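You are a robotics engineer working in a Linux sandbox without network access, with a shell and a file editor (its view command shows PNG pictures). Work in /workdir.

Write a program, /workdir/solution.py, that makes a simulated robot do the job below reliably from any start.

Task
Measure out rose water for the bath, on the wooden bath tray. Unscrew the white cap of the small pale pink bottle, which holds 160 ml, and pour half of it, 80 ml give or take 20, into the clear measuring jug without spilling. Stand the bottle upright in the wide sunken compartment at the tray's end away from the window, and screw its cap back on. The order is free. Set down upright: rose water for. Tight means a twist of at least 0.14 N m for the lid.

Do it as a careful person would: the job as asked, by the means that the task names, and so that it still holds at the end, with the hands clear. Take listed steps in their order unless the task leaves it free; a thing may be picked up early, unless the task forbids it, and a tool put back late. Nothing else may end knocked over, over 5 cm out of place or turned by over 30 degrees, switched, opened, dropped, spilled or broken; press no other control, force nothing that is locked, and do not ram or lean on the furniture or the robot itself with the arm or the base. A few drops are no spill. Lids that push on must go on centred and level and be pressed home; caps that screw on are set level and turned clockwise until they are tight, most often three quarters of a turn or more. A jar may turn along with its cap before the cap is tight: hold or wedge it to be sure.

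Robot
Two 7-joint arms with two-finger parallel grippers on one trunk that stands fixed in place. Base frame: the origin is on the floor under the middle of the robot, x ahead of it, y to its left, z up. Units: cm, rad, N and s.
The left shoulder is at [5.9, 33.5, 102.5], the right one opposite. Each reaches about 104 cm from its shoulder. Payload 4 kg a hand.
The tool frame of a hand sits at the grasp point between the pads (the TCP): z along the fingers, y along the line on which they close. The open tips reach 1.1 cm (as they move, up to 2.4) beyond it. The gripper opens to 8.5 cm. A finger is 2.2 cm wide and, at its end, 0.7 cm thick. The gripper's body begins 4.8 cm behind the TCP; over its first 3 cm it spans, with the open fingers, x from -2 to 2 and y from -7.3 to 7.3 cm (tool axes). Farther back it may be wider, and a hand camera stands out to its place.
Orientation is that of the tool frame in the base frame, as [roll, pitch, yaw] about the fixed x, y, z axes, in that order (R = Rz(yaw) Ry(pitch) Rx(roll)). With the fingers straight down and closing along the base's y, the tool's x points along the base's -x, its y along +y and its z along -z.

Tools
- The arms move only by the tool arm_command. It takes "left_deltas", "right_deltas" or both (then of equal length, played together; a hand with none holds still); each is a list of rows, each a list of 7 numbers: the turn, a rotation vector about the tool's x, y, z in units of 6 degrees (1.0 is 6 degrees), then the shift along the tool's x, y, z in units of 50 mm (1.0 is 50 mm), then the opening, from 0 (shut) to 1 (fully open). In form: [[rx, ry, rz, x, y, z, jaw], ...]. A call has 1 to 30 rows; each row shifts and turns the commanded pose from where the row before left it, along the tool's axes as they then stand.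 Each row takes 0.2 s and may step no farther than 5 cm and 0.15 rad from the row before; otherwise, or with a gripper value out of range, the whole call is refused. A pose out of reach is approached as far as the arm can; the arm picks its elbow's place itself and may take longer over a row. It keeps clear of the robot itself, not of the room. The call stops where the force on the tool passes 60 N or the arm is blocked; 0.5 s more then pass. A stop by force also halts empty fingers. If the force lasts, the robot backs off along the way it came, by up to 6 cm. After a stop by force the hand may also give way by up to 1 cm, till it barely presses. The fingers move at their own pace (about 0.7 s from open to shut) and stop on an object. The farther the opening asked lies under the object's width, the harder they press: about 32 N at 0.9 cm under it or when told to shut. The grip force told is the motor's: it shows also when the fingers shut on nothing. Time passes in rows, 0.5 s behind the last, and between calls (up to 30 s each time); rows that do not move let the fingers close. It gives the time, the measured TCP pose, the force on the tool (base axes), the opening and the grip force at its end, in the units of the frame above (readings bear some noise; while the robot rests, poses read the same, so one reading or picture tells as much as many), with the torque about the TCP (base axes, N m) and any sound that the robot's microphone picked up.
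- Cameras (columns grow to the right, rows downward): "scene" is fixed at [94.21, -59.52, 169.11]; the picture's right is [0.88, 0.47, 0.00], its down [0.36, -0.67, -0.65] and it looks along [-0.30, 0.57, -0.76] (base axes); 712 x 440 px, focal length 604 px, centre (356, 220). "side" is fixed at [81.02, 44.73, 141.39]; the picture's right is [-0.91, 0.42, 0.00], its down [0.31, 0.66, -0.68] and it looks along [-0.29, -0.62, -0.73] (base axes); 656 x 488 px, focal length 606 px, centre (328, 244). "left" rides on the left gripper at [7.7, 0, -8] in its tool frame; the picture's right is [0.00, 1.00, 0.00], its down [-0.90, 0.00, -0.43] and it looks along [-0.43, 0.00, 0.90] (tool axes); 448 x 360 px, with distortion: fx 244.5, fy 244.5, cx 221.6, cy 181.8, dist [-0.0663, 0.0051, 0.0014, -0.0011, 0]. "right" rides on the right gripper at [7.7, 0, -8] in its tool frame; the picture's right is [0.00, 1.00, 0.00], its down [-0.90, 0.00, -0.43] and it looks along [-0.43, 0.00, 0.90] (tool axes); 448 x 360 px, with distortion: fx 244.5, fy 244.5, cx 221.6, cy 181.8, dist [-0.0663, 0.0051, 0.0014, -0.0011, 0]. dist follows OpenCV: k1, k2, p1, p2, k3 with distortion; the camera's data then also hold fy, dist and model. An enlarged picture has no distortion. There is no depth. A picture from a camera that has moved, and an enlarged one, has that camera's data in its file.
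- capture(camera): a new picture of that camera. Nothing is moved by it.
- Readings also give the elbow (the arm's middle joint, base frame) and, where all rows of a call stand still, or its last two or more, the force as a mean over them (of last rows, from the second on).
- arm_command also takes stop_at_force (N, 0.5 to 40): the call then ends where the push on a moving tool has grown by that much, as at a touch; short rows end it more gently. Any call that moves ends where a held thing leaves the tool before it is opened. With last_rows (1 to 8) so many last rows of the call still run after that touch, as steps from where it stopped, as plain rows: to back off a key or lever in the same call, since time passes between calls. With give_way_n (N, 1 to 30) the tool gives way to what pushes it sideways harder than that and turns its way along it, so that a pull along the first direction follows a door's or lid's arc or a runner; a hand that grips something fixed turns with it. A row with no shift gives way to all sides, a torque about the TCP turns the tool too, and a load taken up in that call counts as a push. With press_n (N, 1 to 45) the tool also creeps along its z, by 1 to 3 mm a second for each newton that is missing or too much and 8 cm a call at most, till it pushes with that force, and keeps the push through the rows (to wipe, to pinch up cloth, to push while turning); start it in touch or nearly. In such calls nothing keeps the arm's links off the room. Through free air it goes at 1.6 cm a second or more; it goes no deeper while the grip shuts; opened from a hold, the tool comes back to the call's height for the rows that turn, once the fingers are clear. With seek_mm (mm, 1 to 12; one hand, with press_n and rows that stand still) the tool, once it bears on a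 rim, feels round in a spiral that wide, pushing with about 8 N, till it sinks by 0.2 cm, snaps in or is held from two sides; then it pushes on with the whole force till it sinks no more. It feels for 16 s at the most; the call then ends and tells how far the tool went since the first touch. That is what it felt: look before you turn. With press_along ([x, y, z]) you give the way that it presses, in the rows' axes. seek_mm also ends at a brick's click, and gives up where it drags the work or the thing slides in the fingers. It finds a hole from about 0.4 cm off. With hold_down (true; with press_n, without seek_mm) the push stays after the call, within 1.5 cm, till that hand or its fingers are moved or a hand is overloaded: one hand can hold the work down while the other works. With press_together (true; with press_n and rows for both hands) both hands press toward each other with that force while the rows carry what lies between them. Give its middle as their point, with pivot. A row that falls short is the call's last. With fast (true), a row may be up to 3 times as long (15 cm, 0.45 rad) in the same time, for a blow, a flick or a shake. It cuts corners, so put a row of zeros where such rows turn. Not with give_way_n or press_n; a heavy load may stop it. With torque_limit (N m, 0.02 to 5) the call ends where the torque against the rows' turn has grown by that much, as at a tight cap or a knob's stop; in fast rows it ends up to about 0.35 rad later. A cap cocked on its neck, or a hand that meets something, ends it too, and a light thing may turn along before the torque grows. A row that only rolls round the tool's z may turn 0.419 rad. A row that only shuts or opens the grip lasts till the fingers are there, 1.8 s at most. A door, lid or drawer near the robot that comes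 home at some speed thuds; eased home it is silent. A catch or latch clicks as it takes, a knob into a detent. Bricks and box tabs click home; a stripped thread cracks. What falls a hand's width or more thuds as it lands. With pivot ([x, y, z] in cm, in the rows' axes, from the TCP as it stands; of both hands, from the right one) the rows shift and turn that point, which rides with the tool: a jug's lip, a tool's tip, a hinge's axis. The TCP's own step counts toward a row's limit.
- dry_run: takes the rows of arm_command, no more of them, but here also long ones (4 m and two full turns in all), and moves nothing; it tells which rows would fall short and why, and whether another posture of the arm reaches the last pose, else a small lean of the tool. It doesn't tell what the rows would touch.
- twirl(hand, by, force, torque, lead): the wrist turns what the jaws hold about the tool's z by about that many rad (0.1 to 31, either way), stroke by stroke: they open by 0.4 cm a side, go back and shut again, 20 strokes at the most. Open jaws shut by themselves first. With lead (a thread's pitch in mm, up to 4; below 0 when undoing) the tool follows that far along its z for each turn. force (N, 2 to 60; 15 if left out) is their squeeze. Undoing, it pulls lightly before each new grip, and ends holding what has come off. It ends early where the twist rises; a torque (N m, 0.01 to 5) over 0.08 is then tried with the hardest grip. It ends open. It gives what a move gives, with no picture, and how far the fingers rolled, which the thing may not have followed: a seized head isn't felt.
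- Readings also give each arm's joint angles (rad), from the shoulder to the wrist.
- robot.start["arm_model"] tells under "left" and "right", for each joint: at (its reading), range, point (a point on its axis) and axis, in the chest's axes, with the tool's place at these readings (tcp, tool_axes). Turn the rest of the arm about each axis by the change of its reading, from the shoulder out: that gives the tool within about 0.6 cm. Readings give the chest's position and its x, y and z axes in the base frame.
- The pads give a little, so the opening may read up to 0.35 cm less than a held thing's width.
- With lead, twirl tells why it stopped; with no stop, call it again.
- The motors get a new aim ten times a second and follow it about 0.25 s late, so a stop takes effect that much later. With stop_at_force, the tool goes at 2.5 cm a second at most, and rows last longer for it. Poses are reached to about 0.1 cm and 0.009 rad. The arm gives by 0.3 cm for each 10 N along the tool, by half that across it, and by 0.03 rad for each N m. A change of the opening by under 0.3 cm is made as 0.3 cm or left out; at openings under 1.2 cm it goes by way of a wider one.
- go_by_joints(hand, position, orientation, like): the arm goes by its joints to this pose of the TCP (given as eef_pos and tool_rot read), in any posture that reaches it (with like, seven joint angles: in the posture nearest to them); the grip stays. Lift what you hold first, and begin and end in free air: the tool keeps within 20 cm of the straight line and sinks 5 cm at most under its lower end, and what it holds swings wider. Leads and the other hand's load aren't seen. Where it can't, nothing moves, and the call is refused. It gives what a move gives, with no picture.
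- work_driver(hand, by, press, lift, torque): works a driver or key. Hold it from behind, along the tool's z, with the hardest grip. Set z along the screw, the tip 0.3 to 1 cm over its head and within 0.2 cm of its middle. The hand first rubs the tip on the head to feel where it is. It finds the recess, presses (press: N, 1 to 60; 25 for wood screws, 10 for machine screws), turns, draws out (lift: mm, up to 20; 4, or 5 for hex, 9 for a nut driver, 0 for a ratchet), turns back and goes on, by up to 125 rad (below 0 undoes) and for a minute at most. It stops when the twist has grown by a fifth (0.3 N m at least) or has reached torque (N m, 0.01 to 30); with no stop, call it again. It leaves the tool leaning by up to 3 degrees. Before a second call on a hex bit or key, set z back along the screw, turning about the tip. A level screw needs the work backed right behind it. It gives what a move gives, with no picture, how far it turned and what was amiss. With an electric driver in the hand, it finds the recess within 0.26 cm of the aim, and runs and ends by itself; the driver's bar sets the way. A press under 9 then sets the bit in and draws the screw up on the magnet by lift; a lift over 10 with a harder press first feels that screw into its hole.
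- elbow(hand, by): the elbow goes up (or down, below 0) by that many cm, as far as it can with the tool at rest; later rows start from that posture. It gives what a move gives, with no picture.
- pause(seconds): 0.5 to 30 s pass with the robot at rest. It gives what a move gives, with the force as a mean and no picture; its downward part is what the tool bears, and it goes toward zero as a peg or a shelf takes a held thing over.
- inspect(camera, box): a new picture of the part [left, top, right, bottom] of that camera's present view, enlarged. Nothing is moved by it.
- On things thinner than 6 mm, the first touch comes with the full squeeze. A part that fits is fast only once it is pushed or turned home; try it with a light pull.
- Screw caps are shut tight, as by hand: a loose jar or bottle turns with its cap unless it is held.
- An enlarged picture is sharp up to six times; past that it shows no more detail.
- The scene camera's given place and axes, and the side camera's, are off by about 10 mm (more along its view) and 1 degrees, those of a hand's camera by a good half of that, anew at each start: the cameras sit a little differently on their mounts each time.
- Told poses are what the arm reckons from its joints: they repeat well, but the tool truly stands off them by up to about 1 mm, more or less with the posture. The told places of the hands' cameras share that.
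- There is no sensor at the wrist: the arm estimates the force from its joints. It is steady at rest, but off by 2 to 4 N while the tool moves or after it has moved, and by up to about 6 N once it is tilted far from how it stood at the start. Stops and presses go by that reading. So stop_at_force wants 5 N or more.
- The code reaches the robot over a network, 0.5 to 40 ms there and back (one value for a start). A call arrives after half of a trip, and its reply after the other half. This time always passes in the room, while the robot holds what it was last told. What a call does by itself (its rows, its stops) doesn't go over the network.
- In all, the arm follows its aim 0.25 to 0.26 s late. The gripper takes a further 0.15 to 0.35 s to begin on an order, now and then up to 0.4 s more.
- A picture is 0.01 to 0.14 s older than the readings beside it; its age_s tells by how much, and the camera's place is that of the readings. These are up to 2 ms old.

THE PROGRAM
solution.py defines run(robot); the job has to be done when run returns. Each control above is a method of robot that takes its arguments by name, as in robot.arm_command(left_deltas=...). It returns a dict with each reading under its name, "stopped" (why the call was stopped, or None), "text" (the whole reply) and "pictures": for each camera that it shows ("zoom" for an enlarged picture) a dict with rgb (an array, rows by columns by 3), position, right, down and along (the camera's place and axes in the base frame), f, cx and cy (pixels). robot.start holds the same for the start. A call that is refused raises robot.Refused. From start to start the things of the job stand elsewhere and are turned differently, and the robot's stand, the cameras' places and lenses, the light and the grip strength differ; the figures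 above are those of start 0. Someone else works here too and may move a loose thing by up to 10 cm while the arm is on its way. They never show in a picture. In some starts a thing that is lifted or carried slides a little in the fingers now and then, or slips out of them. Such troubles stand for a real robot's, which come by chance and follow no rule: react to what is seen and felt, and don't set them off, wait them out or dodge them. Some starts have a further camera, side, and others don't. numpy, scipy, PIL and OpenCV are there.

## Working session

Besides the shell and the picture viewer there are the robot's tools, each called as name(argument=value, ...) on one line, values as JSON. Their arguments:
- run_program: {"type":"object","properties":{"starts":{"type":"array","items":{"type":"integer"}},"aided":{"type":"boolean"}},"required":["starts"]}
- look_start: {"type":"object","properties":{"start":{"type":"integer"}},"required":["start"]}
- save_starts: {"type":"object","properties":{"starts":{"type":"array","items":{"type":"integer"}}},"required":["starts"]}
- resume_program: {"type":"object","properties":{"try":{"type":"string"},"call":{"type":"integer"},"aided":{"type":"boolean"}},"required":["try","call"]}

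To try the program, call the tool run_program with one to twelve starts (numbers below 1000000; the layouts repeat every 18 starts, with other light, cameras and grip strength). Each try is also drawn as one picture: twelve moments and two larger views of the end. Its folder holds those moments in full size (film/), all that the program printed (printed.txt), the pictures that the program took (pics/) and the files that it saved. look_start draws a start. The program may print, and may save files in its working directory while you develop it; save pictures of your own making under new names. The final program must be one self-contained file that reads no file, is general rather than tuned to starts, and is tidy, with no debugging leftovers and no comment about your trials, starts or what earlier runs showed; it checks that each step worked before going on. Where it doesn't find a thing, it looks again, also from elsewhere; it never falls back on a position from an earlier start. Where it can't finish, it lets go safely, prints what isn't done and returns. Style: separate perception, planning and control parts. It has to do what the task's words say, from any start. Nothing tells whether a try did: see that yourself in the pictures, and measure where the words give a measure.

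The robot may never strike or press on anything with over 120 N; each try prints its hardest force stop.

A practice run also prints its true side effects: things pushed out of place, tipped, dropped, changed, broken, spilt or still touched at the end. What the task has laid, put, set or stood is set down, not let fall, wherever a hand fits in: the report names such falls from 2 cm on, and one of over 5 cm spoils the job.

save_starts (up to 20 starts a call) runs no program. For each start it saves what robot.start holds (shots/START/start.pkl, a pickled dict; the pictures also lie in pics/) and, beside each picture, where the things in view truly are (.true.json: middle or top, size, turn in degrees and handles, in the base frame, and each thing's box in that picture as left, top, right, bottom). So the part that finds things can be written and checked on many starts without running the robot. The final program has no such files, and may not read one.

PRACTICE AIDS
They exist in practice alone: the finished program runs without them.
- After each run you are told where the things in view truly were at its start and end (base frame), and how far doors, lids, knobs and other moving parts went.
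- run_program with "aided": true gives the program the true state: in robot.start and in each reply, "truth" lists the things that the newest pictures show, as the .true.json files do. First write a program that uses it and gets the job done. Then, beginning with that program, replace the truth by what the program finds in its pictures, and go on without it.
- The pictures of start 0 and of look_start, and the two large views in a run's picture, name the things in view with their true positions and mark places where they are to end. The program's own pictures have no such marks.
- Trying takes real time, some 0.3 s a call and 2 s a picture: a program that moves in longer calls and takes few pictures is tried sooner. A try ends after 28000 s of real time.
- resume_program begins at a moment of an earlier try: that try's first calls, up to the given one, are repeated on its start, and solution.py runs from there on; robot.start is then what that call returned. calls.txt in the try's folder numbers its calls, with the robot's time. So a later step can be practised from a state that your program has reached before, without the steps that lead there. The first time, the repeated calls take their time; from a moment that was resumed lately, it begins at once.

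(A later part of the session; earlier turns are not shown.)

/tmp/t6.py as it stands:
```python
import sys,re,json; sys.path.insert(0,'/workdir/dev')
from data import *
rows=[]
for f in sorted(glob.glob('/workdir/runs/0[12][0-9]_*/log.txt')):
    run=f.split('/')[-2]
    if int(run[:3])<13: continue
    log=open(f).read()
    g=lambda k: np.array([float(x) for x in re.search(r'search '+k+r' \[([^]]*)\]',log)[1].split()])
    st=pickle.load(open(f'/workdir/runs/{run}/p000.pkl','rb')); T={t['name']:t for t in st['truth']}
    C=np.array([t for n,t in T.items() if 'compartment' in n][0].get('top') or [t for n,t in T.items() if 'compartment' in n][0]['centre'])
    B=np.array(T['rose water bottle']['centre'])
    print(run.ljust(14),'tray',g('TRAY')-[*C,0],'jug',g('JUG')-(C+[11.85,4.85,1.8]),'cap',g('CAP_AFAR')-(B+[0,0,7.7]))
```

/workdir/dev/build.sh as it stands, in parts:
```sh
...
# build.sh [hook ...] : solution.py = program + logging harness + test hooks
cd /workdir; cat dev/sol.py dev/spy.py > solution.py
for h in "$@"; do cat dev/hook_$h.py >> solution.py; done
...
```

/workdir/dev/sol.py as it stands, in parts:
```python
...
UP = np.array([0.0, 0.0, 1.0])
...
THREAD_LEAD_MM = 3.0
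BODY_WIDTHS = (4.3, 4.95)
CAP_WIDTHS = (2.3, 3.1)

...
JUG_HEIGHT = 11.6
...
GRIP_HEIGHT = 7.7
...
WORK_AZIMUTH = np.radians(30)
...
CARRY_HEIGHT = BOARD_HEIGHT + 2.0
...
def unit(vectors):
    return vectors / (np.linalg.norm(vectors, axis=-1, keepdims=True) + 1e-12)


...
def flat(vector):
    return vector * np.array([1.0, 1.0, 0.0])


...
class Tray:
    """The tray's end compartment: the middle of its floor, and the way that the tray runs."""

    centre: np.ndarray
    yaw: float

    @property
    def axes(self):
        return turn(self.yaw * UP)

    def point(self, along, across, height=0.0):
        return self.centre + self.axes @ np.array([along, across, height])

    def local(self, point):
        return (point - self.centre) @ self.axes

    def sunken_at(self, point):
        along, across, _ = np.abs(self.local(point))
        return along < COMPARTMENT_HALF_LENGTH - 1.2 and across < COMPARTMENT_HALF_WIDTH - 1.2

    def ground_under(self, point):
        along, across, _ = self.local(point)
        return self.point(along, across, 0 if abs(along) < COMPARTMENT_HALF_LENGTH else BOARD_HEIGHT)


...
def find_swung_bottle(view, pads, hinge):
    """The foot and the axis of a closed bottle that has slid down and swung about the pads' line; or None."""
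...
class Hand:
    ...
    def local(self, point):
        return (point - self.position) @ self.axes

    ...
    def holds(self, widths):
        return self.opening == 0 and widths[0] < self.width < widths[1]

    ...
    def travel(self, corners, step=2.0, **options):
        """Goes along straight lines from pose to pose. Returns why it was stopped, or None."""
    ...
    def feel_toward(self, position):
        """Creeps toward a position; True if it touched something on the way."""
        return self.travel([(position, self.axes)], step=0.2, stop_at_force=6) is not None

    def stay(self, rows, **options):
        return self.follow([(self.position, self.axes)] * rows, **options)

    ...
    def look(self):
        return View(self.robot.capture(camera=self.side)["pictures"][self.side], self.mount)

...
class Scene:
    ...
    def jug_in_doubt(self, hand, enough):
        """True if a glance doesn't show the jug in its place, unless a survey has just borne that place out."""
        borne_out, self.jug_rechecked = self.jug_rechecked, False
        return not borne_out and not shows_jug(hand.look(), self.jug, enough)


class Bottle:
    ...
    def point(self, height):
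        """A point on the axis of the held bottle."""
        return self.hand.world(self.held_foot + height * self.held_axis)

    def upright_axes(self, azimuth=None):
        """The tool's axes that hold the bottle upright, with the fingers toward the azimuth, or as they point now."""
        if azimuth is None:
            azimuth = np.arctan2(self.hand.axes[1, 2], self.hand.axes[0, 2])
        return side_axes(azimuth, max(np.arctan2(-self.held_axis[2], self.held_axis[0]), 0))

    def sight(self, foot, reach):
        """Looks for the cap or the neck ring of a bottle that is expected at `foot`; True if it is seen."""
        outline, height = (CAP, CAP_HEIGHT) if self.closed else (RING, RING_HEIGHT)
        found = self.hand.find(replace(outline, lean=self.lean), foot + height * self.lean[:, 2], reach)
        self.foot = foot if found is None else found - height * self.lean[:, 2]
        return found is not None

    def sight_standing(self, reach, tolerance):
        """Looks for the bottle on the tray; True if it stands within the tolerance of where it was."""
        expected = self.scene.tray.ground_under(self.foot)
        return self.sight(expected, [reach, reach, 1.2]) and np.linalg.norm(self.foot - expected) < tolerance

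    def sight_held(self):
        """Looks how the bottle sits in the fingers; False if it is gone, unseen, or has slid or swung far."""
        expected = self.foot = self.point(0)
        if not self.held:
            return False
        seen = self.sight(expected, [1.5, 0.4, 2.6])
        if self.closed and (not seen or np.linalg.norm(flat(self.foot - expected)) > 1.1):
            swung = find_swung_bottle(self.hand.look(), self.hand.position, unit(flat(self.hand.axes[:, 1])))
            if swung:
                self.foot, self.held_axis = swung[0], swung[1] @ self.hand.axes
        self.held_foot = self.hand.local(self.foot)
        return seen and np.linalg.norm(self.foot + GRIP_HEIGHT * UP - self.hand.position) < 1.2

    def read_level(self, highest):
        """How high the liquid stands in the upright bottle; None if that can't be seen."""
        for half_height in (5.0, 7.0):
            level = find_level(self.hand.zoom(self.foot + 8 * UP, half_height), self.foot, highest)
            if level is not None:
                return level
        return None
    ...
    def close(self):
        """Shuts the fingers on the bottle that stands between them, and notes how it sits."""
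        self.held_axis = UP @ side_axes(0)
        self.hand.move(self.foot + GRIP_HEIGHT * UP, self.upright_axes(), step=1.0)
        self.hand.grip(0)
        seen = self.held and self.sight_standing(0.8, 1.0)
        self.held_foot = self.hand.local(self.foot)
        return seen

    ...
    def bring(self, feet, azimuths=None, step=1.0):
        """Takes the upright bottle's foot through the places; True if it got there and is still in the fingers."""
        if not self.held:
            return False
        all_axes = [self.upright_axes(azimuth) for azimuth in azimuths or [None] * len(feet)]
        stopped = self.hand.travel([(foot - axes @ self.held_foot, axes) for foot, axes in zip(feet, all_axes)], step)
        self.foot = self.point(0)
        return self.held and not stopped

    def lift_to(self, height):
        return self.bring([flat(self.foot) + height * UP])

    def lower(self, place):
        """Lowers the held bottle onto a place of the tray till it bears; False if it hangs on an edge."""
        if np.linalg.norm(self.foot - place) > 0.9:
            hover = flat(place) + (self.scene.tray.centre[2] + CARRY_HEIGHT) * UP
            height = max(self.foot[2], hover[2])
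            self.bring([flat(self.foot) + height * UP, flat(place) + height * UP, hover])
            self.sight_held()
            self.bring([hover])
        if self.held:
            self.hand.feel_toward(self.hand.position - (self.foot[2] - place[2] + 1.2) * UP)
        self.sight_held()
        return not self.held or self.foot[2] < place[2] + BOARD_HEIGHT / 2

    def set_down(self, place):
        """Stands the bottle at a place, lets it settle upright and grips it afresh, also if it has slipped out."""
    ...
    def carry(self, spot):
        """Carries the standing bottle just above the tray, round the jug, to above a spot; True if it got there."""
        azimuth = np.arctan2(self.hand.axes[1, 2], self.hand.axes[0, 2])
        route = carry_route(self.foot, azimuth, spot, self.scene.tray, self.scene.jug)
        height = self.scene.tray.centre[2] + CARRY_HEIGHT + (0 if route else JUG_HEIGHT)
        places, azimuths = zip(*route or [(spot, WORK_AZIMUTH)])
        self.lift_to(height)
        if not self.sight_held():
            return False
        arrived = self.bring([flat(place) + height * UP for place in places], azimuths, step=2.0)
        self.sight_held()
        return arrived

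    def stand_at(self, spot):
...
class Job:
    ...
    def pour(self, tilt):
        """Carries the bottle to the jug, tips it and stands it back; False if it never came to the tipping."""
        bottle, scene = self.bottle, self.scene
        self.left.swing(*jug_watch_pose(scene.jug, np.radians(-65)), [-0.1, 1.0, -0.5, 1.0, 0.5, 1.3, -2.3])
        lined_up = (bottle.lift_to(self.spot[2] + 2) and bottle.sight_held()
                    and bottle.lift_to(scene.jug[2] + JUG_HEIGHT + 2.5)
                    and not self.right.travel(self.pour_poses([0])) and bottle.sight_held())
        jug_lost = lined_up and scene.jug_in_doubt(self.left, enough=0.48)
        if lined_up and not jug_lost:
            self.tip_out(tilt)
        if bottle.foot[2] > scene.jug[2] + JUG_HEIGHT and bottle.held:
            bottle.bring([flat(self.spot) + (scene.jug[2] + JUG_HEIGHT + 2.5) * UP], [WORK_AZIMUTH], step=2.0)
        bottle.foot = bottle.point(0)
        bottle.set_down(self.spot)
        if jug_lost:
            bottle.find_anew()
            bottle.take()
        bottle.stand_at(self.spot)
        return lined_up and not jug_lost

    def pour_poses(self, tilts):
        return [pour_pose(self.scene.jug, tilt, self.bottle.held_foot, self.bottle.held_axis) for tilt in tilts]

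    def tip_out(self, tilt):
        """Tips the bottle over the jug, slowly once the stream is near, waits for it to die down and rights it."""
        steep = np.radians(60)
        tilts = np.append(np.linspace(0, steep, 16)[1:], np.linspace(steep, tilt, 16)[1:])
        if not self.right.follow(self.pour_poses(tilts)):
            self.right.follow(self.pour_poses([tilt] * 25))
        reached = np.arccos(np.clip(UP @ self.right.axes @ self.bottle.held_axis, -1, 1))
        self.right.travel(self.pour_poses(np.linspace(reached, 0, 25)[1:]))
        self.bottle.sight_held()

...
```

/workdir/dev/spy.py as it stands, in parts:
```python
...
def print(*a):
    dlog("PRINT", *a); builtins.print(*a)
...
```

```bash
cd /workdir; python3 dev/events.py '0*' 2>/dev/null | grep -v "cap slide\|press/seek\|REJECTED" | cut -c1-170 | tail -220
```

```text
005_start0 0 calls ml [] rolled ['-3.0', '-2.0']
006_start0 70 calls ml [] rolled []
007_start0 83 calls ml [] rolled []
008_start0 0 calls ml [] rolled []
008_start1 0 calls ml [] rolled []
008_start2 0 calls ml [] rolled []
008_start3 0 calls ml [] rolled []
008_start4 0 calls ml [] rolled []
008_start5 0 calls ml [] rolled []
008_start6 0 calls ml [] rolled []
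008_start7 0 calls ml [] rolled []
008_start8 0 calls ml [] rolled []
009_start0 0 calls ml [] rolled ['6.99', '2.75']
```

```bash
cd /workdir; cat dev/events.py; ls runs | cut -d_ -f1 | uniq -c; for r in 010 011 012 013 014 015 016 017 018 019 021; do python3 dev/events.py "${r}_*" 2>/dev/null | grep -v "cap slide\|press/seek\|REJECTED" | cut -c1-150; done | awk '/^0/{h=$0; next} {if(h){print h; h=""} print}'
```

```text
"""Lists what is out of the ordinary in the logs: slides, stops, rejections, moved things."""
import re,sys,glob,numpy as np
np.set_printoptions(precision=1,suppress=True)
for f in sorted(sum([glob.glob(f'/workdir/runs/{a}/log.txt') for a in sys.argv[1:]],[]),key=lambda f:(f.split('_')[0],int(f.split('start')[1].split('/')[0]))):
    out=[];prev={};pB=pJ=None;levels=[];rolled=[];n=0;held=False
    for l in open(f):
        if l[0].isdigit(): n=int(l.split()[0])
        if 'REJECTED' in l: out.append(f'{n} '+' '.join(l.split()[1:2]+l.split()[-3:-1]))
        if 'REFUSED' in l or 'Trouble' in l or 'Not done' in l or 'Error' in l: out.append(l.strip()[:150])
        if l.startswith('    level'): levels.append(l.split()[2])
        if 'fingers rolled: ' in l: rolled.append(re.search(r'rolled: (-?[\d.]+)',l)[1][:4])
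        if l[0].isdigit() and ('left the tool' in l or 'heard' in l or 'out of reach' in l or 'blocked' in l): out.append(f'{n} {l.split()[2][-28:]} '+l[l.index("['" if "['" in l else '["'):].strip()[:75])
        if 'press' in l and 'stay' in l: out.append(f'{n} press')
        if re.search(r'set_on_neck>stay',l): out.append(f'{n} press/seek')
        m=re.match(r'(\d+) t[\d.]+ (\S+) (left|right) (\[.*?\]) w ([\d.]+)',l)
        T={k:(np.array(eval(v)),int(t)) for k,v,t in re.findall(r' ([BLJ])(\[[^]]*\])t(\d+)',l)}
        if 'J' in T:
            if pJ is not None and np.linalg.norm(T['J'][0]-pJ)>0.3: out.append(f"{n} {l.split()[2][-25:]} JUG MOVED {T['J'][0]-pJ}")
            pJ=T['J'][0]
        if m and m[3]=='right' and 'B' in T:
            now=4<float(m[5])<5.2; d=T['B'][0]-np.array(eval(m[4]))
            if now and held and 'tip_out' not in m[2] or (now and held and T['B'][1]<20):
                if np.linalg.norm(d-prev['B'][0])>0.35 or abs(T['B'][1]-prev['B'][1])>3: out.append(f"{n} {m[2][-25:]} slide {d-prev['B'][0]} tilt {prev['B'][1]}>{T['B'][1]}")
            if not('tip_out' in m[2] and T['B'][1]>20): prev['B']=(d,T['B'][1])
            if not now and not held and pB is not None and np.linalg.norm(T['B'][0]-pB)>0.6: out.append(f"{n} {m[2][-25:]} BOTTLE MOVED {T['B'][0]-pB}")
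            held=now;pB=T['B'][0]
        if m and m[3]=='left' and 'L' in T:
            if 2<float(m[5])<3:
                d=np.linalg.norm(T['L'][0]-np.array(eval(m[4])))
                if 'L' in prev and abs(d-prev['L'])>0.2: out.append(f"{n} {m[2][-25:]} cap slide {prev['L']:.1f}>{d:.1f} tilt {T['L'][1]}")
                prev['L']=d
            else: prev.pop('L',None)
    print(f.split('/')[-2],n,'calls ml',levels,'rolled',rolled)
    for o in out: print('     ',o)
      1 002
      1 003
      6 004
      1 005
      1 006
      1 007
      9 008
      1 009
      2 010
      6 011
      1 012
      2 013
     12 014
      1 015
      2 016
     12 017
      3 018
      3 019
     12 020
      2 021
      8 022
013_start4 96 calls ml ['163', '82'] rolled ['-5.4', '4.74']
      62 measure_out>pour>tip_out slide [-0.2 -0.1 -0.5] tilt 1>3
014_start5 130 calls ml ['162', '81'] rolled ['-4.8', '4.74']
      22 carry>lift_to>bring>shift slide [-0.1 -0.  -2. ] tilt 0>1
      33 carry>lift_to>bring>shift slide [ 0.6  0.4 -2.1] tilt 0>1
      44 carry>lift_to>bring>shift slide [ 0.4  0.2 -2.1] tilt 0>0
014_start10 108 calls ml ['162', '84'] rolled ['-5.0', '4.74']
      22 carry>lift_to>bring>shift slide [ 0.1  0.2 -2.2] tilt 0>1
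      72 measure_out>pour>tip_out slide [-0.2 -0.1 -0.4] tilt 0>2
014_start11 95 calls ml ['162', '81'] rolled ['-6.9', '0.01']
      65 et_down>lower>bring>shift slide [-0.4 -0.2 -0.6] tilt 1>1
      84 rew_on>set_on_neck>grip>stay ['heard: thud']
      PRINT Trouble: the bottle's cap was not seen
      PRINT Not done: standing the bottle; screwing the cap on tight
014_start12 95 calls ml ['162', '83'] rolled ['-4.8', '0.03']
      84 rew_on>set_on_neck>grip>stay ['heard: thud, thud']
      PRINT Trouble: the bottle's cap was not seen
      PRINT Not done: standing the bottle; screwing the cap on tight
014_start14 112 calls ml ['162', '83'] rolled ['-5.4', '4.74']
      78 measure_out>pour slide [-0.1 -0.1 -0.5] tilt 2>3
014_start16 47 calls ml ['162'] rolled []
      24 stand_at>carry slide [ 1.   0.6 -1.9] tilt 0>34
      PRINT Trouble: the bottle would not stand level on the tray
      45 lease_bottle>let_go>shift BOTTLE MOVED [-0.9 -6.4 -3.6]
      PRINT Not done: pouring half of the rose water; standing the bottle
015_start1 80 calls ml ['161'] rolled []
      24 stand_at>carry>grip>stay slide [ 0.  -0.1 -1.9] tilt 0>0
      26 stand_at>carry>bring slide [ 0.4  0.2 -0.1] tilt 0>9
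      PRINT Trouble: the bottle was not found standing on the tray
      PRINT Not done: pouring half of the rose water
016_start1 192 calls ml ['161', '102', '91'] rolled ['-4.8', '6.99', '4.01', '-5.0', '4.76']
      22 nd_at>carry>lift_to>bring slide [ 0.   0.2 -2. ] tilt 0>0
      114 measure_out>pour>tip_out slide [-0.1 -0.1 -0.6] tilt 0>2
      141 pour>set_down>lower>bring slide [-0.2 -0.1 -0.7] tilt 0>2
016_start8 207 calls ml ['162', '109', '98', '90'] rolled ['-5.0', '4.74', '-4.8', '4.74']
      26 stand_at>carry>bring slide [0.5 0.3 0. ] tilt 0>18
      29 d_at>set_down>lower>bring slide [-0.6 -0.3 -0.1] tilt 18>1
017_start25 93 calls ml ['162', '81'] rolled ['-5.0', '4.74']
      56 measure_out>pour slide [-0.1 -0.1 -0.6] tilt 0>1
      61 measure_out>pour>tip_out slide [-0.1 -0.  -0.6] tilt 1>1
017_start26 103 calls ml ['162', '84'] rolled ['-5.0', '4.74']
      22 nd_at>carry>lift_to>bring slide [-0.1 -0.  -1.9] tilt 0>1
      71 measure_out>pour>tip_out slide [-0.1 -0.  -0.6] tilt 0>1
017_start27 93 calls ml ['163', '83'] rolled ['-4.8', '4.74']
      76 tip>move slide [-0.1 -0.   0. ] tilt 0>4
      89 tip>move slide [-0. -0. -0.] tilt 4>0
017_start29 93 calls ml ['161', '82'] rolled ['-4.8', '4.76']
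      61 measure_out>pour>tip_out slide [-0.3 -0.  -0.5] tilt 0>3
017_start30 112 calls ml ['162', '82'] rolled ['-4.8', '4.76']
      55 re_out>pour>lift_to>bring slide [-0.1 -0.  -0.6] tilt 0>3
      58 measure_out>pour>bring slide [-0.1 -0.1 -0.5] tilt 3>3
018_start32 101 calls ml ['162', '79'] rolled ['-5.4']
      PRINT Trouble: HOOK bail
      PRINT Not done: screwing the cap on tight
018_start33 101 calls ml ['161', '79'] rolled ['-5.0']
      PRINT Trouble: HOOK bail
      PRINT Not done: screwing the cap on tight
018_start45 101 calls ml ['162', '87'] rolled ['-4.8']
      PRINT Trouble: HOOK bail
      PRINT Not done: screwing the cap on tight
019_start34 88 calls ml ['162', '83'] rolled ['-5.4']
      PRINT Trouble: HOOK bail
      PRINT Not done: screwing the cap on tight
      88 move ['the right upper arm leant on something, up to 57 N', 'hardest press of ba
019_start35 111 calls ml ['162', '78'] rolled ['-4.8']
      53 re_out>pour>lift_to>bring slide [-0.  0. -2.] tilt 0>1
      64 re_out>pour>lift_to>bring slide [ 0.1 -0.  -2. ] tilt 0>0
      PRINT Trouble: HOOK bail
      PRINT Not done: screwing the cap on tight
019_start45 89 calls ml ['163', '82'] rolled ['-4.8']
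      PRINT Trouble: HOOK bail
      PRINT Not done: screwing the cap on tight
021_start114 85 calls ml [] rolled []
      PRINT Trouble: the bottle could not be gripped
      PRINT Not done: pouring half of the rose water; standing the bottle
```

View /workdir/runs/022_start34/film.png

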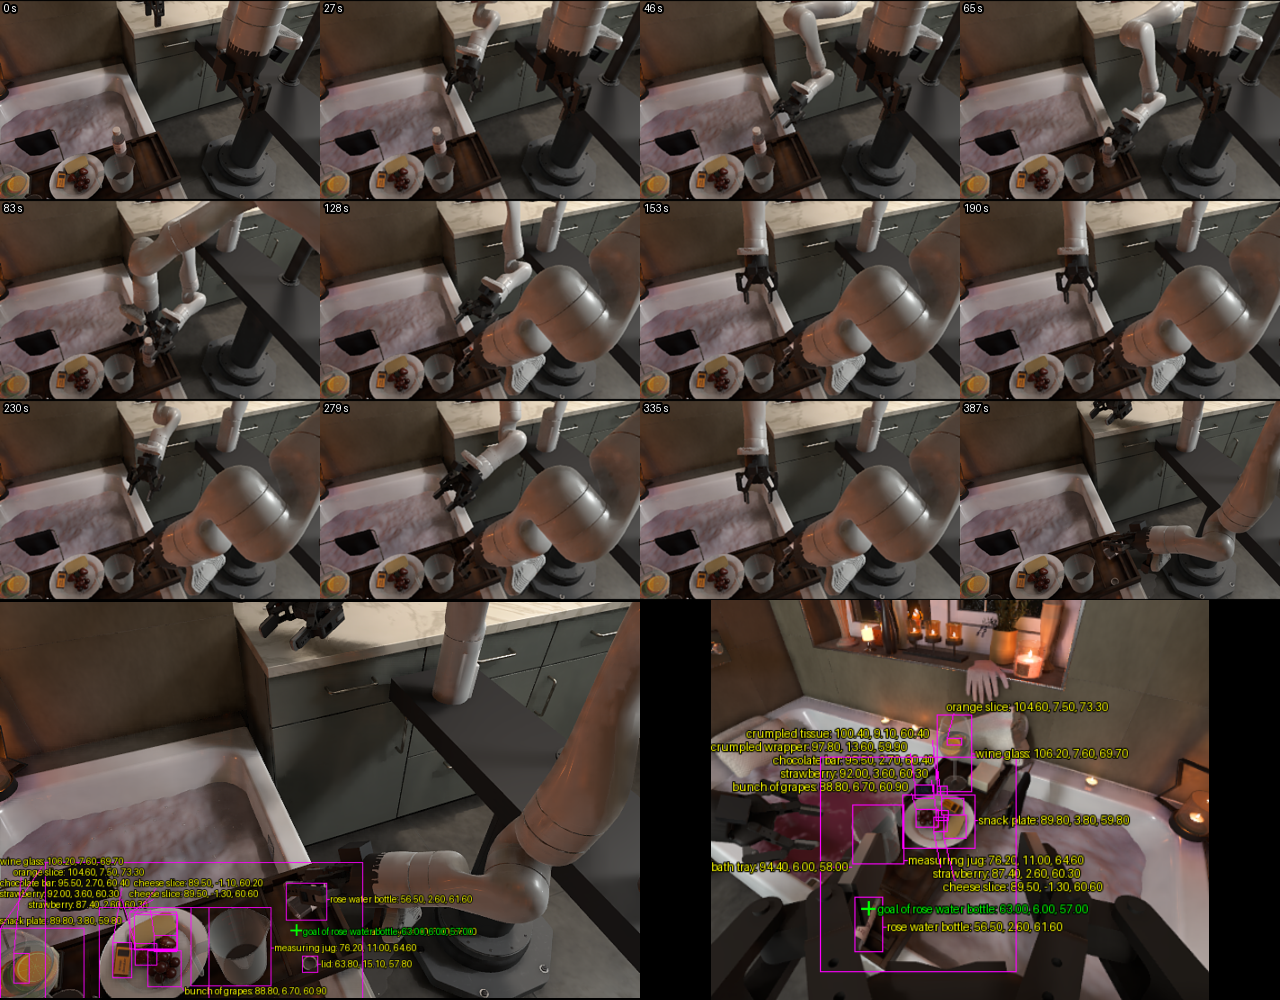

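```bash
cd /workdir; cat > solution.py <<'EOF'
def show(tag, r):
    T = {x["name"]: x for x in r.get("truth") or []}
    b = T.get("rose water bottle")
    print(tag, r["time"], r["right_eef_pos"], "w", r["right_width"], "g", r["right_grasp_force"], "F", r["right_wrist_force"], "T", r["right_torque"], b and (b["centre"], b["tilt"]), r.get("stopped"), [l for l in r["text"].split("\n") if "heard" in l])
def run(robot):
    show("start", robot.start)
    for i in range(3):
        show("pause", robot.pause(seconds=0.5))
EOF
```

```text
(no output)
```

resume_program(try="022_start34", call=59, aided=true)

```text
start 34: the program ran to its end; ended at 128 s after 3 calls; force stops 0; side effects: rose water is still touched; rose water/cap is still touched; picture: runs/023_start34/film.png
truly, at the start (base frame, cm): rose water bottle middle [72.2, -1.4, 66.2], turned 106.0 degrees; measuring jug middle [76.2, 11.0, 64.6], turned 0.0 degrees; bath tray's end compartment top [63.0, 6.0, 57.0], turned -90.0 degrees; lid middle [72.2, -1.4, 73.1], turned 106.0 degrees
truly, at the end (base frame, cm): rose water bottle middle [64.4, 7.0, 76.4], turned 105.0 degrees; measuring jug middle [76.2, 11.0, 64.6], turned 0.0 degrees; bath tray's end compartment top [63.0, 6.0, 57.0], turned -90.0 degrees; lid middle [68.1, 25.0, 92.8], turned 13.0 degrees; strawberry middle [87.4, 2.6, 60.3], turned 70.0 degrees; bunch of grapes middle [88.8, 6.7, 60.9], turned -80.0 degrees; cheese slice middle [89.5, -1.3, 60.6], turned -78.0 degrees; snack plate middle [89.8, 3.8, 59.8], turned -90.0 degrees; cheese slice middle [89.5, -1.1, 60.2], turned -83.0 degrees; strawberry middle [92.0, 3.6, 60.3], turned -78.0 degrees; chocolate bar middle [95.5, 2.7, 60.4], turned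 -101.0 degrees; bath tray middle [94.4, 6.0, 58.0], turned -90.0 degrees; crumpled wrapper middle [97.8, 13.6, 59.9], turned -80.0 degrees; orange slice middle [104.6, 7.5, 73.3], turned -97.0 degrees; crumpled tissue middle [100.4, 9.1, 60.4], turned -20.0 degrees; wine glass middle [106.2, 7.6, 69.7], turned -90.0 degrees
truly, parts that move: wire book rest turns from 0 (shut) to 35 (open) degrees: -0 at the start, -0 to -0 on the way, -0 at the end
start 125.3 [62.68, 6.05, 80.87] w 4.15 g 31.3 F [3.1, -3.1, -4.6] T [-0.15, -0.43, 0.53] ([64.4, 7.0, 76.3], 4) None []
pause 126.3 [62.68, 6.06, 80.88] w 4.15 g 31.4 F [3.1, -3.0, -4.7] T [-0.15, -0.42, 0.52] ([64.4, 7.0, 76.4], 4) None []
pause 127.3 [62.68, 6.06, 80.88] w 4.15 g 30.8 F [3.1, -3.0, -4.7] T [-0.15, -0.42, 0.52] ([64.4, 7.0, 76.4], 4) None []
pause 128.3 [62.68, 6.06, 80.88] w 4.15 g 31.6 F [3.1, -2.9, -4.7] T [-0.15, -0.42, 0.52] ([64.4, 7.0, 76.4], 4) None []
```

```bash
cd /workdir; cp dev/sol.py dev/sol_v22.py; python3 - <<'EOF'
s=open('dev/sol.py').read()
def rep(a,b):
    global s
    assert s.count(a)==1,(s.count(a),a)
    s=s.replace(a,b)
rep('''BODY_WIDTHS = (4.3, 4.95)
''','''BOTTLE_WIDTHS = (1.5, 4.95)
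BODY_WIDTHS = (4.3, 4.95)
''')
rep('''    @property
    def held(self):
        return self.hand.holds(BODY_WIDTHS)
''','''    @property
    def held(self):
        """Whether the fingers have the bottle at all, be it only by its shoulder or its neck."""
        return self.hand.holds(BOTTLE_WIDTHS)

    @property
    def held_by_body(self):
        return self.hand.holds(BODY_WIDTHS)
''')
rep('''        expected = self.foot = self.point(0)
        if not self.held:
            return False
        seen = self.sight(expected, [1.5, 0.4, 2.6])
        if self.closed and (not seen or np.linalg.norm(flat(self.foot - expected)) > 1.1):
            swung = find_swung_bottle(self.hand.look(), self.hand.position, unit(flat(self.hand.axes[:, 1])))
            if swung:
                self.foot, self.held_axis = swung[0], swung[1] @ self.hand.axes
        self.held_foot = self.hand.local(self.foot)
        return seen and np.linalg.norm(self.foot + GRIP_HEIGHT * UP - self.hand.position) < 1.2
''','''        expected = self.foot = self.point(0)
        if not self.held:
            return False
        seen = self.held_by_body and self.sight(expected, [1.5, 0.4, 2.6])
        if not seen or np.linalg.norm(flat(self.foot - expected)) > 1.1:
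            self.sight_slipped(self.foot)
        self.held_foot = self.hand.local(self.foot)
        return seen and np.linalg.norm(self.foot + GRIP_HEIGHT * UP - self.hand.position) < 1.2

    def sight_slipped(self, guess):
        """Looks for a bottle that has swung about the pads or hangs low between them."""
        pads, hinge = self.hand.position, unit(flat(self.hand.axes[:, 1]))
        if self.closed and self.held_by_body and (swung := find_swung_bottle(self.hand.look(), pads, hinge)):
            self.foot, self.held_axis = swung[0], swung[1] @ self.hand.axes
        elif not self.sight(pads + 0.5 * np.cross(UP, hinge) - 11.8 * UP, [2.0, 0.4, 4.2]) and self.held_by_body:
            self.foot = guess
''')
rep('''        seen = self.held and self.sight_standing(0.8, 1.0)
''','''        seen = self.held_by_body and self.sight_standing(0.8, 1.0)
''')
rep('''        """Takes the upright bottle's foot through the places; True if it got there and is still in the fingers."""
        if not self.held:
            return False
        all_axes = [self.upright_axes(azimuth) for azimuth in azimuths or [None] * len(feet)]
        stopped = self.hand.travel([(foot - axes @ self.held_foot, axes) for foot, axes in zip(feet, all_axes)], step)
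        self.foot = self.point(0)
        return self.held and not stopped
''','''        """Takes the upright bottle's foot through the places; True if it got there and still sits well."""
        if not self.held:
            return False
        all_axes = [self.upright_axes(azimuth) for azimuth in azimuths or [None] * len(feet)]
        stopped = self.hand.travel([(foot - axes @ self.held_foot, axes) for foot, axes in zip(feet, all_axes)], step)
        return self.sight_held() and not stopped
''')
rep('''        if np.linalg.norm(self.foot - place) > 0.9:
            hover = flat(place) + (self.scene.tray.centre[2] + CARRY_HEIGHT) * UP
            height = max(self.foot[2], hover[2])
            self.bring([flat(self.foot) + height * UP, flat(place) + height * UP, hover])
            self.sight_held()
            self.bring([hover])
        if self.held:
            self.hand.feel_toward(self.hand.position - (self.foot[2] - place[2] + 1.2) * UP)
        self.sight_held()
''','''        floor = self.scene.tray.centre[2]
        if np.linalg.norm(self.foot - place) > 0.9 and (self.held_by_body or self.foot[2] > floor + 0.9):
            hover = flat(place) + (floor + CARRY_HEIGHT) * UP
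            height = max(self.foot[2], hover[2])
            self.bring([flat(self.foot) + height * UP, flat(place) + height * UP, hover])
            if np.linalg.norm(flat(self.foot - place)) > 0.2:
                self.bring([hover])
        if self.held:
            highest_foot = max(self.foot[2], self.hand.position[2] - GRIP_HEIGHT)
            self.hand.feel_toward(self.hand.position - (highest_foot - place[2] + 1.2) * UP)
        self.sight_held()
''')
rep('''        self.lift_to(height)
        if not self.sight_held():
            return False
        arrived = self.bring([flat(place) + height * UP for place in places], azimuths, step=2.0)
        self.sight_held()
        return arrived
''','''        return self.lift_to(height) and self.bring([flat(place) + height * UP for place in places], azimuths, step=2.0)
''')
rep('''        lined_up = (bottle.lift_to(self.spot[2] + 2) and bottle.sight_held()
                    and bottle.lift_to(scene.jug[2] + JUG_HEIGHT + 2.5)
                    and not self.right.travel(self.pour_poses([0])) and bottle.sight_held())
        jug_lost = lined_up and scene.jug_in_doubt(self.left, enough=0.48)
        if lined_up and not jug_lost:
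            self.tip_out(tilt)
        if bottle.foot[2] > scene.jug[2] + JUG_HEIGHT and bottle.held:
            bottle.bring([flat(self.spot) + (scene.jug[2] + JUG_HEIGHT + 2.5) * UP], [WORK_AZIMUTH], step=2.0)
        bottle.foot = bottle.point(0)
        bottle.set_down(self.spot)
''','''        over_jug = scene.jug[2] + JUG_HEIGHT + 2.5
        lifted = bottle.lift_to(self.spot[2] + 2) and bottle.lift_to(over_jug)
        lined_up = lifted and self.line_up()
        jug_lost = lined_up and scene.jug_in_doubt(self.left, enough=0.48)
        if lined_up and not jug_lost:
            self.tip_out(tilt)
        if lifted:
            bottle.bring([flat(bottle.foot) + over_jug * UP, flat(self.spot) + over_jug * UP],
                         [None, WORK_AZIMUTH], step=2.0)
        bottle.set_down(self.spot)
''')
rep('''    def tip_out(self, tilt):
''','''    def line_up(self):
        """Brings the upright bottle beside the jug's mouth; True if it got there and still sits well."""
        stopped = self.right.travel(self.pour_poses([0]))
        return self.bottle.sight_held() and not stopped

    def tip_out(self, tilt):
''')
open('dev/sol.py','w').write(s)
EOF
awk 'length>120' dev/sol.py; cat dev/build.sh; ls dev; python3 /tmp/t6.py 2>&1 | tail -30
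```

```text
#!/bin/sh
# build.sh [hook ...] : solution.py = program + logging harness + test hooks
cd /workdir; cat dev/sol.py dev/spy.py > solution.py
for h in "$@"; do cat dev/hook_$h.py >> solution.py; done
python3 -m py_compile solution.py
base.py
brief.sh
build.sh
data.py
e1.py
e2.py
e3.py
e4.py
e5.py
e6.py
e7.py
events.py
hook_bail.py
hook_drag.py
hook_jug.py
hook_moved.py
hook_peek.py
hook_redo.py
hook_short.py
kin.py
mont.py
mounts.pkl
off.py
p_view.py
show.py
sol.py
sol_v1.py
sol_v22.py
spy.py
016_start1     tray [-0.02 -0.07 -0.09  0.  ] jug [-0.01 -0.03  0.  ] cap [-0.03 -0.04 -0.15]
016_start8     tray [-0.06 -0.18 -0.09  0.  ] jug [ 0.   -0.1   0.09] cap [-0.06 -0.11 -0.04]
017_start20    tray [ 0.19 -0.18 -0.19  0.  ] jug [ 0.02 -0.23  0.06] cap [ 0.03 -0.12 -0.07]
017_start21    tray [ 0.06 -0.14 -0.25  0.  ] jug [-0.08 -0.21  0.19] cap [ 0.01 -0.07 -0.02]
017_start22    tray [ 0.02  0.08  0.16 -0.  ] jug [0.11 0.1  0.37] cap [0.07 0.07 0.16]
017_start23    tray [ 0.02  0.03 -0.09 -0.  ] jug [-0.09 -0.03  0.06] cap [-0.11  0.11 -0.21]
017_start24    tray [-0.02 -0.04 -0.25  0.01] jug [-0.11  0.01 -0.09] cap [-0.13  0.11 -0.11]
017_start25    tray [-0.19 -0.08  0.09  0.  ] jug [-0.12  0.    0.22] cap [-0.11  0.02  0.09]
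017_start26    tray [-0.09 -0.16 -0.09 -0.  ] jug [ 0.   -0.07 -0.09] cap [-0.1  -0.09 -0.18]
017_start27    tray [-0.02 -0.06 -0.19  0.  ] jug [-0.07  0.06 -0.13] cap [-0.15  0.05  0.04]
017_start28    tray [-0.02  0.11 -0.16 -0.  ] jug [ 0.14  0.21 -0.09] cap [-0.1   0.15 -0.1 ]
017_start29    tray [ 0.03 -0.09  0.03 -0.  ] jug [-0.02 -0.06  0.16] cap [-0.06 -0.01  0.  ]
017_start30    tray [-0.05 -0.08  0.03  0.  ] jug [-0.05 -0.05  0.37] cap [0.02 0.01 0.  ]
017_start31    tray [-0.2  -0.05  0.09 -0.  ] jug [-0.02  0.1   0.22] cap [-0.02  0.03  0.15]
018_start32    tray [ 0.09 -0.03 -0.25  0.  ] jug [-0.08 -0.06 -0.06] cap [ 0.02  0.1  -0.14]
018_start33    tray [ 0.02  0.01 -0.12  0.  ] jug [-0.04  0.03  0.19] cap [ 0.2   0.02 -0.21]
018_start45    tray [ 0.27 -0.32 -0.34  0.02] jug [-0.14 -0.15  0.06] cap [0.11 0.   0.13]
019_start34    tray [-0.06  0.   -0.09 -0.  ] jug [-0.13 -0.15  0.28] cap [-0.12  0.   -0.01]
019_start35    tray [-0.06 -0.14 -0.25  0.01] jug [-0.07 -0.02 -0.16] cap [-0.15  0.01 -0.14]
019_start45    tray [ 0.61 -0.23 -0.75  0.02] jug [-0.09 -0.25 -0.19] cap [ 0.02  0.13 -0.16]
021_start109   tray [-0.11 -0.01  0.09 -0.01] jug [0.03 0.07 0.09] cap [-0.09 -0.04  0.01]
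021_start114   tray [-0.39 -0.47 -0.62 -0.  ] jug [-0.01 -0.05  0.25] cap [-0.12 -0.17 -0.03]
022_start109   tray [-0.11  0.01  0.06 -0.  ] jug [0.01 0.15 0.09] cap [-0.08  0.04 -0.13]
022_start114   tray [-0.12 -0.09 -0.06  0.  ] jug [-0.1  -0.02  0.22] cap [-0.13 -0.01 -0.03]
022_start34    tray [-0.11 -0.04 -0.12  0.  ] jug [-0.16 -0.11  0.31] cap [-0.1   0.01 -0.04]
022_start35    tray [-0.14 -0.18 -0.12  0.  ] jug [-0.05 -0.03 -0.09] cap [-0.14 -0.05 -0.04]
022_start36    tray [ 0.02  0.02 -0.28  0.  ] jug [-0.05  0.05  0.06] cap [-0.11  0.09 -0.11]
022_start37    tray [ 0.05 -0.13 -0.03 -0.  ] jug [ 0.07 -0.04  0.03] cap [ 0.04 -0.09 -0.09]
022_start38    tray [-0.03 -0.1  -0.25  0.  ] jug [-0.12 -0.15  0.03] cap [-0.09 -0.04 -0.22]
022_start45    tray [ 0.2  -0.12 -0.28  0.  ] jug [ 0.   -0.13  0.22] cap [0.   0.   0.17]
```

```bash
cd /workdir; python3 - <<'EOF'
s=open('dev/sol.py').read()
def rep(a,b):
    global s
    assert s.count(a)==1,(s.count(a),a)
    s=s.replace(a,b)
rep('''        expected = self.foot = self.point(0)
        if not self.held:
            return False
        seen = self.held_by_body''','''        expected = self.foot = self.point(0)
        if self.held and not self.held_by_body:
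            self.hand.stay(3)  # the fingers may still be shutting
        if not self.held:
            return False
        seen = self.held_by_body''')
open('dev/sol.py','w').write(s)
EOF
dev/build.sh
```

```text
(no output)
```

run_program(starts=[34,35,37,5], aided=true)

```text
start 34: the program ran to its end; ended at 216 s after 110 calls; force stops 0; side effects: none; picture: runs/024_start34/film.png
truly, at the start (base frame, cm): rose water bottle middle [72.2, -1.4, 66.2], turned 106.0 degrees; measuring jug middle [76.2, 11.0, 64.6], turned 0.0 degrees; bath tray's end compartment top [63.0, 6.0, 57.0], turned -90.0 degrees; lid middle [72.2, -1.4, 73.1], turned 106.0 degrees
truly, at the end (base frame, cm): rose water bottle middle [63.2, 6.3, 64.4], turned 105.0 degrees; measuring jug middle [76.2, 11.0, 64.6], turned 0.0 degrees; bath tray's end compartment top [63.0, 6.0, 57.0], turned -90.0 degrees; lid middle [63.2, 6.3, 71.3], turned 145.0 degrees; strawberry middle [87.4, 2.6, 60.3], turned 70.0 degrees; bunch of grapes middle [88.8, 6.7, 60.9], turned -80.0 degrees; cheese slice middle [89.5, -1.3, 60.6], turned -78.0 degrees; cheese slice middle [89.5, -1.1, 60.2], turned -83.0 degrees; snack plate middle [89.8, 3.8, 59.8], turned -90.0 degrees; strawberry middle [92.0, 3.6, 60.3], turned -78.0 degrees
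truly, parts that move: wire book rest turns from 0 (shut) to 35 (open) degrees: -0 at the start, -0 to -0 on the way, -0 at the end
Done.

start 35: the program ran to its end; ended at 214 s after 101 calls; force stops 0; side effects: none; picture: runs/024_start35/film.png
truly, at the start (base frame, cm): rose water bottle middle [76.8, -11.5, 66.2], turned 59.0 degrees; measuring jug middle [81.2, 1.0, 64.6], turned 0.0 degrees; bath tray's end compartment top [68.0, -4.0, 57.0], turned -90.0 degrees; lid middle [76.8, -11.5, 73.1], turned 59.0 degrees
truly, at the end (base frame, cm): rose water bottle middle [67.2, -3.5, 64.4], turned 56.0 degrees; measuring jug middle [81.2, 1.0, 64.6], turned 0.0 degrees; bath tray's end compartment top [68.0, -4.0, 57.0], turned -90.0 degrees; lid middle [67.2, -3.5, 71.3], turned 63.0 degrees; strawberry middle [92.4, -7.4, 60.3], turned 70.0 degrees; bunch of grapes middle [93.8, -3.3, 60.9], turned -80.0 degrees; cheese slice middle [94.5, -11.3, 60.6], turned -78.0 degrees; cheese slice middle [94.5, -11.1, 60.2], turned -83.0 degrees; snack plate middle [94.8, -6.2, 59.8], turned -90.0 degrees; strawberry middle [97.0, -6.4, 60.3], turned -78.0 degrees
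truly, parts that move: wire book rest turns from 0 (shut) to 35 (open) degrees: -0 at the start, -0 to -0 on the way, -0 at the end
Done.

start 37: the program ran to its end; ended at 221 s after 99 calls; force stops 0; side effects: none; picture: runs/024_start37/film.png
truly, at the start (base frame, cm): rose water bottle middle [82.4, -3.0, 66.2], turned -166.0 degrees; measuring jug middle [86.2, 6.0, 64.6], turned 0.0 degrees; bath tray's end compartment top [73.0, 1.0, 57.0], turned -90.0 degrees; lid middle [82.4, -3.0, 73.1], turned -166.0 degrees
truly, at the end (base frame, cm): rose water bottle middle [72.8, 6.0, 64.4], turned -166.0 degrees; measuring jug middle [86.2, 6.0, 64.6], turned 0.0 degrees; bath tray's end compartment top [73.0, 1.0, 57.0], turned -90.0 degrees; lid middle [72.8, 6.0, 71.3], turned -155.0 degrees; strawberry middle [97.4, -2.4, 60.3], turned 70.0 degrees; bunch of grapes middle [98.8, 1.7, 60.9], turned -80.0 degrees; cheese slice middle [99.5, -6.3, 60.6], turned -78.0 degrees; cheese slice middle [99.5, -6.1, 60.2], turned -83.0 degrees; snack plate middle [99.8, -1.2, 59.8], turned -90.0 degrees; strawberry middle [102.0, -1.4, 60.3], turned -78.0 degrees
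truly, parts that move: wire book rest turns from 0 (shut) to 35 (open) degrees: -0 at the start, -0 to -0 on the way, -0 at the end
Done.

start 5: the program ran to its end; ended at 241 s after 117 calls; force stops 0; side effects: none; picture: runs/024_start5/film.png
truly, at the start (base frame, cm): rose water bottle middle [84.1, -4.4, 66.2], turned 107.0 degrees; measuring jug middle [86.2, 6.0, 64.6], turned 0.0 degrees; bath tray's end compartment top [73.0, 1.0, 57.0], turned -90.0 degrees; lid middle [84.1, -4.4, 73.1], turned 107.0 degrees
truly, at the end (base frame, cm): rose water bottle middle [73.3, 6.0, 64.4], turned 105.0 degrees; measuring jug middle [86.2, 6.0, 64.6], turned 0.0 degrees; bath tray's end compartment top [73.0, 1.0, 57.0], turned -90.0 degrees; lid middle [73.3, 6.0, 71.3], turned 116.0 degrees; strawberry middle [97.4, -2.4, 60.3], turned 70.0 degrees; bunch of grapes middle [98.8, 1.7, 60.9], turned -80.0 degrees; cheese slice middle [99.5, -6.2, 60.6], turned -78.0 degrees; cheese slice middle [99.5, -6.1, 60.2], turned -83.0 degrees; snack plate middle [99.8, -1.2, 59.8], turned -90.0 degrees; strawberry middle [102.0, -1.4, 60.3], turned -78.0 degrees; chocolate bar middle [105.5, -2.3, 60.4], turned -101.0 degrees
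truly, parts that move: wire book rest turns from 0 (shut) to 35 (open) degrees: -0 at the start, -0 to -0 on the way, -0 at the end
Done.
```

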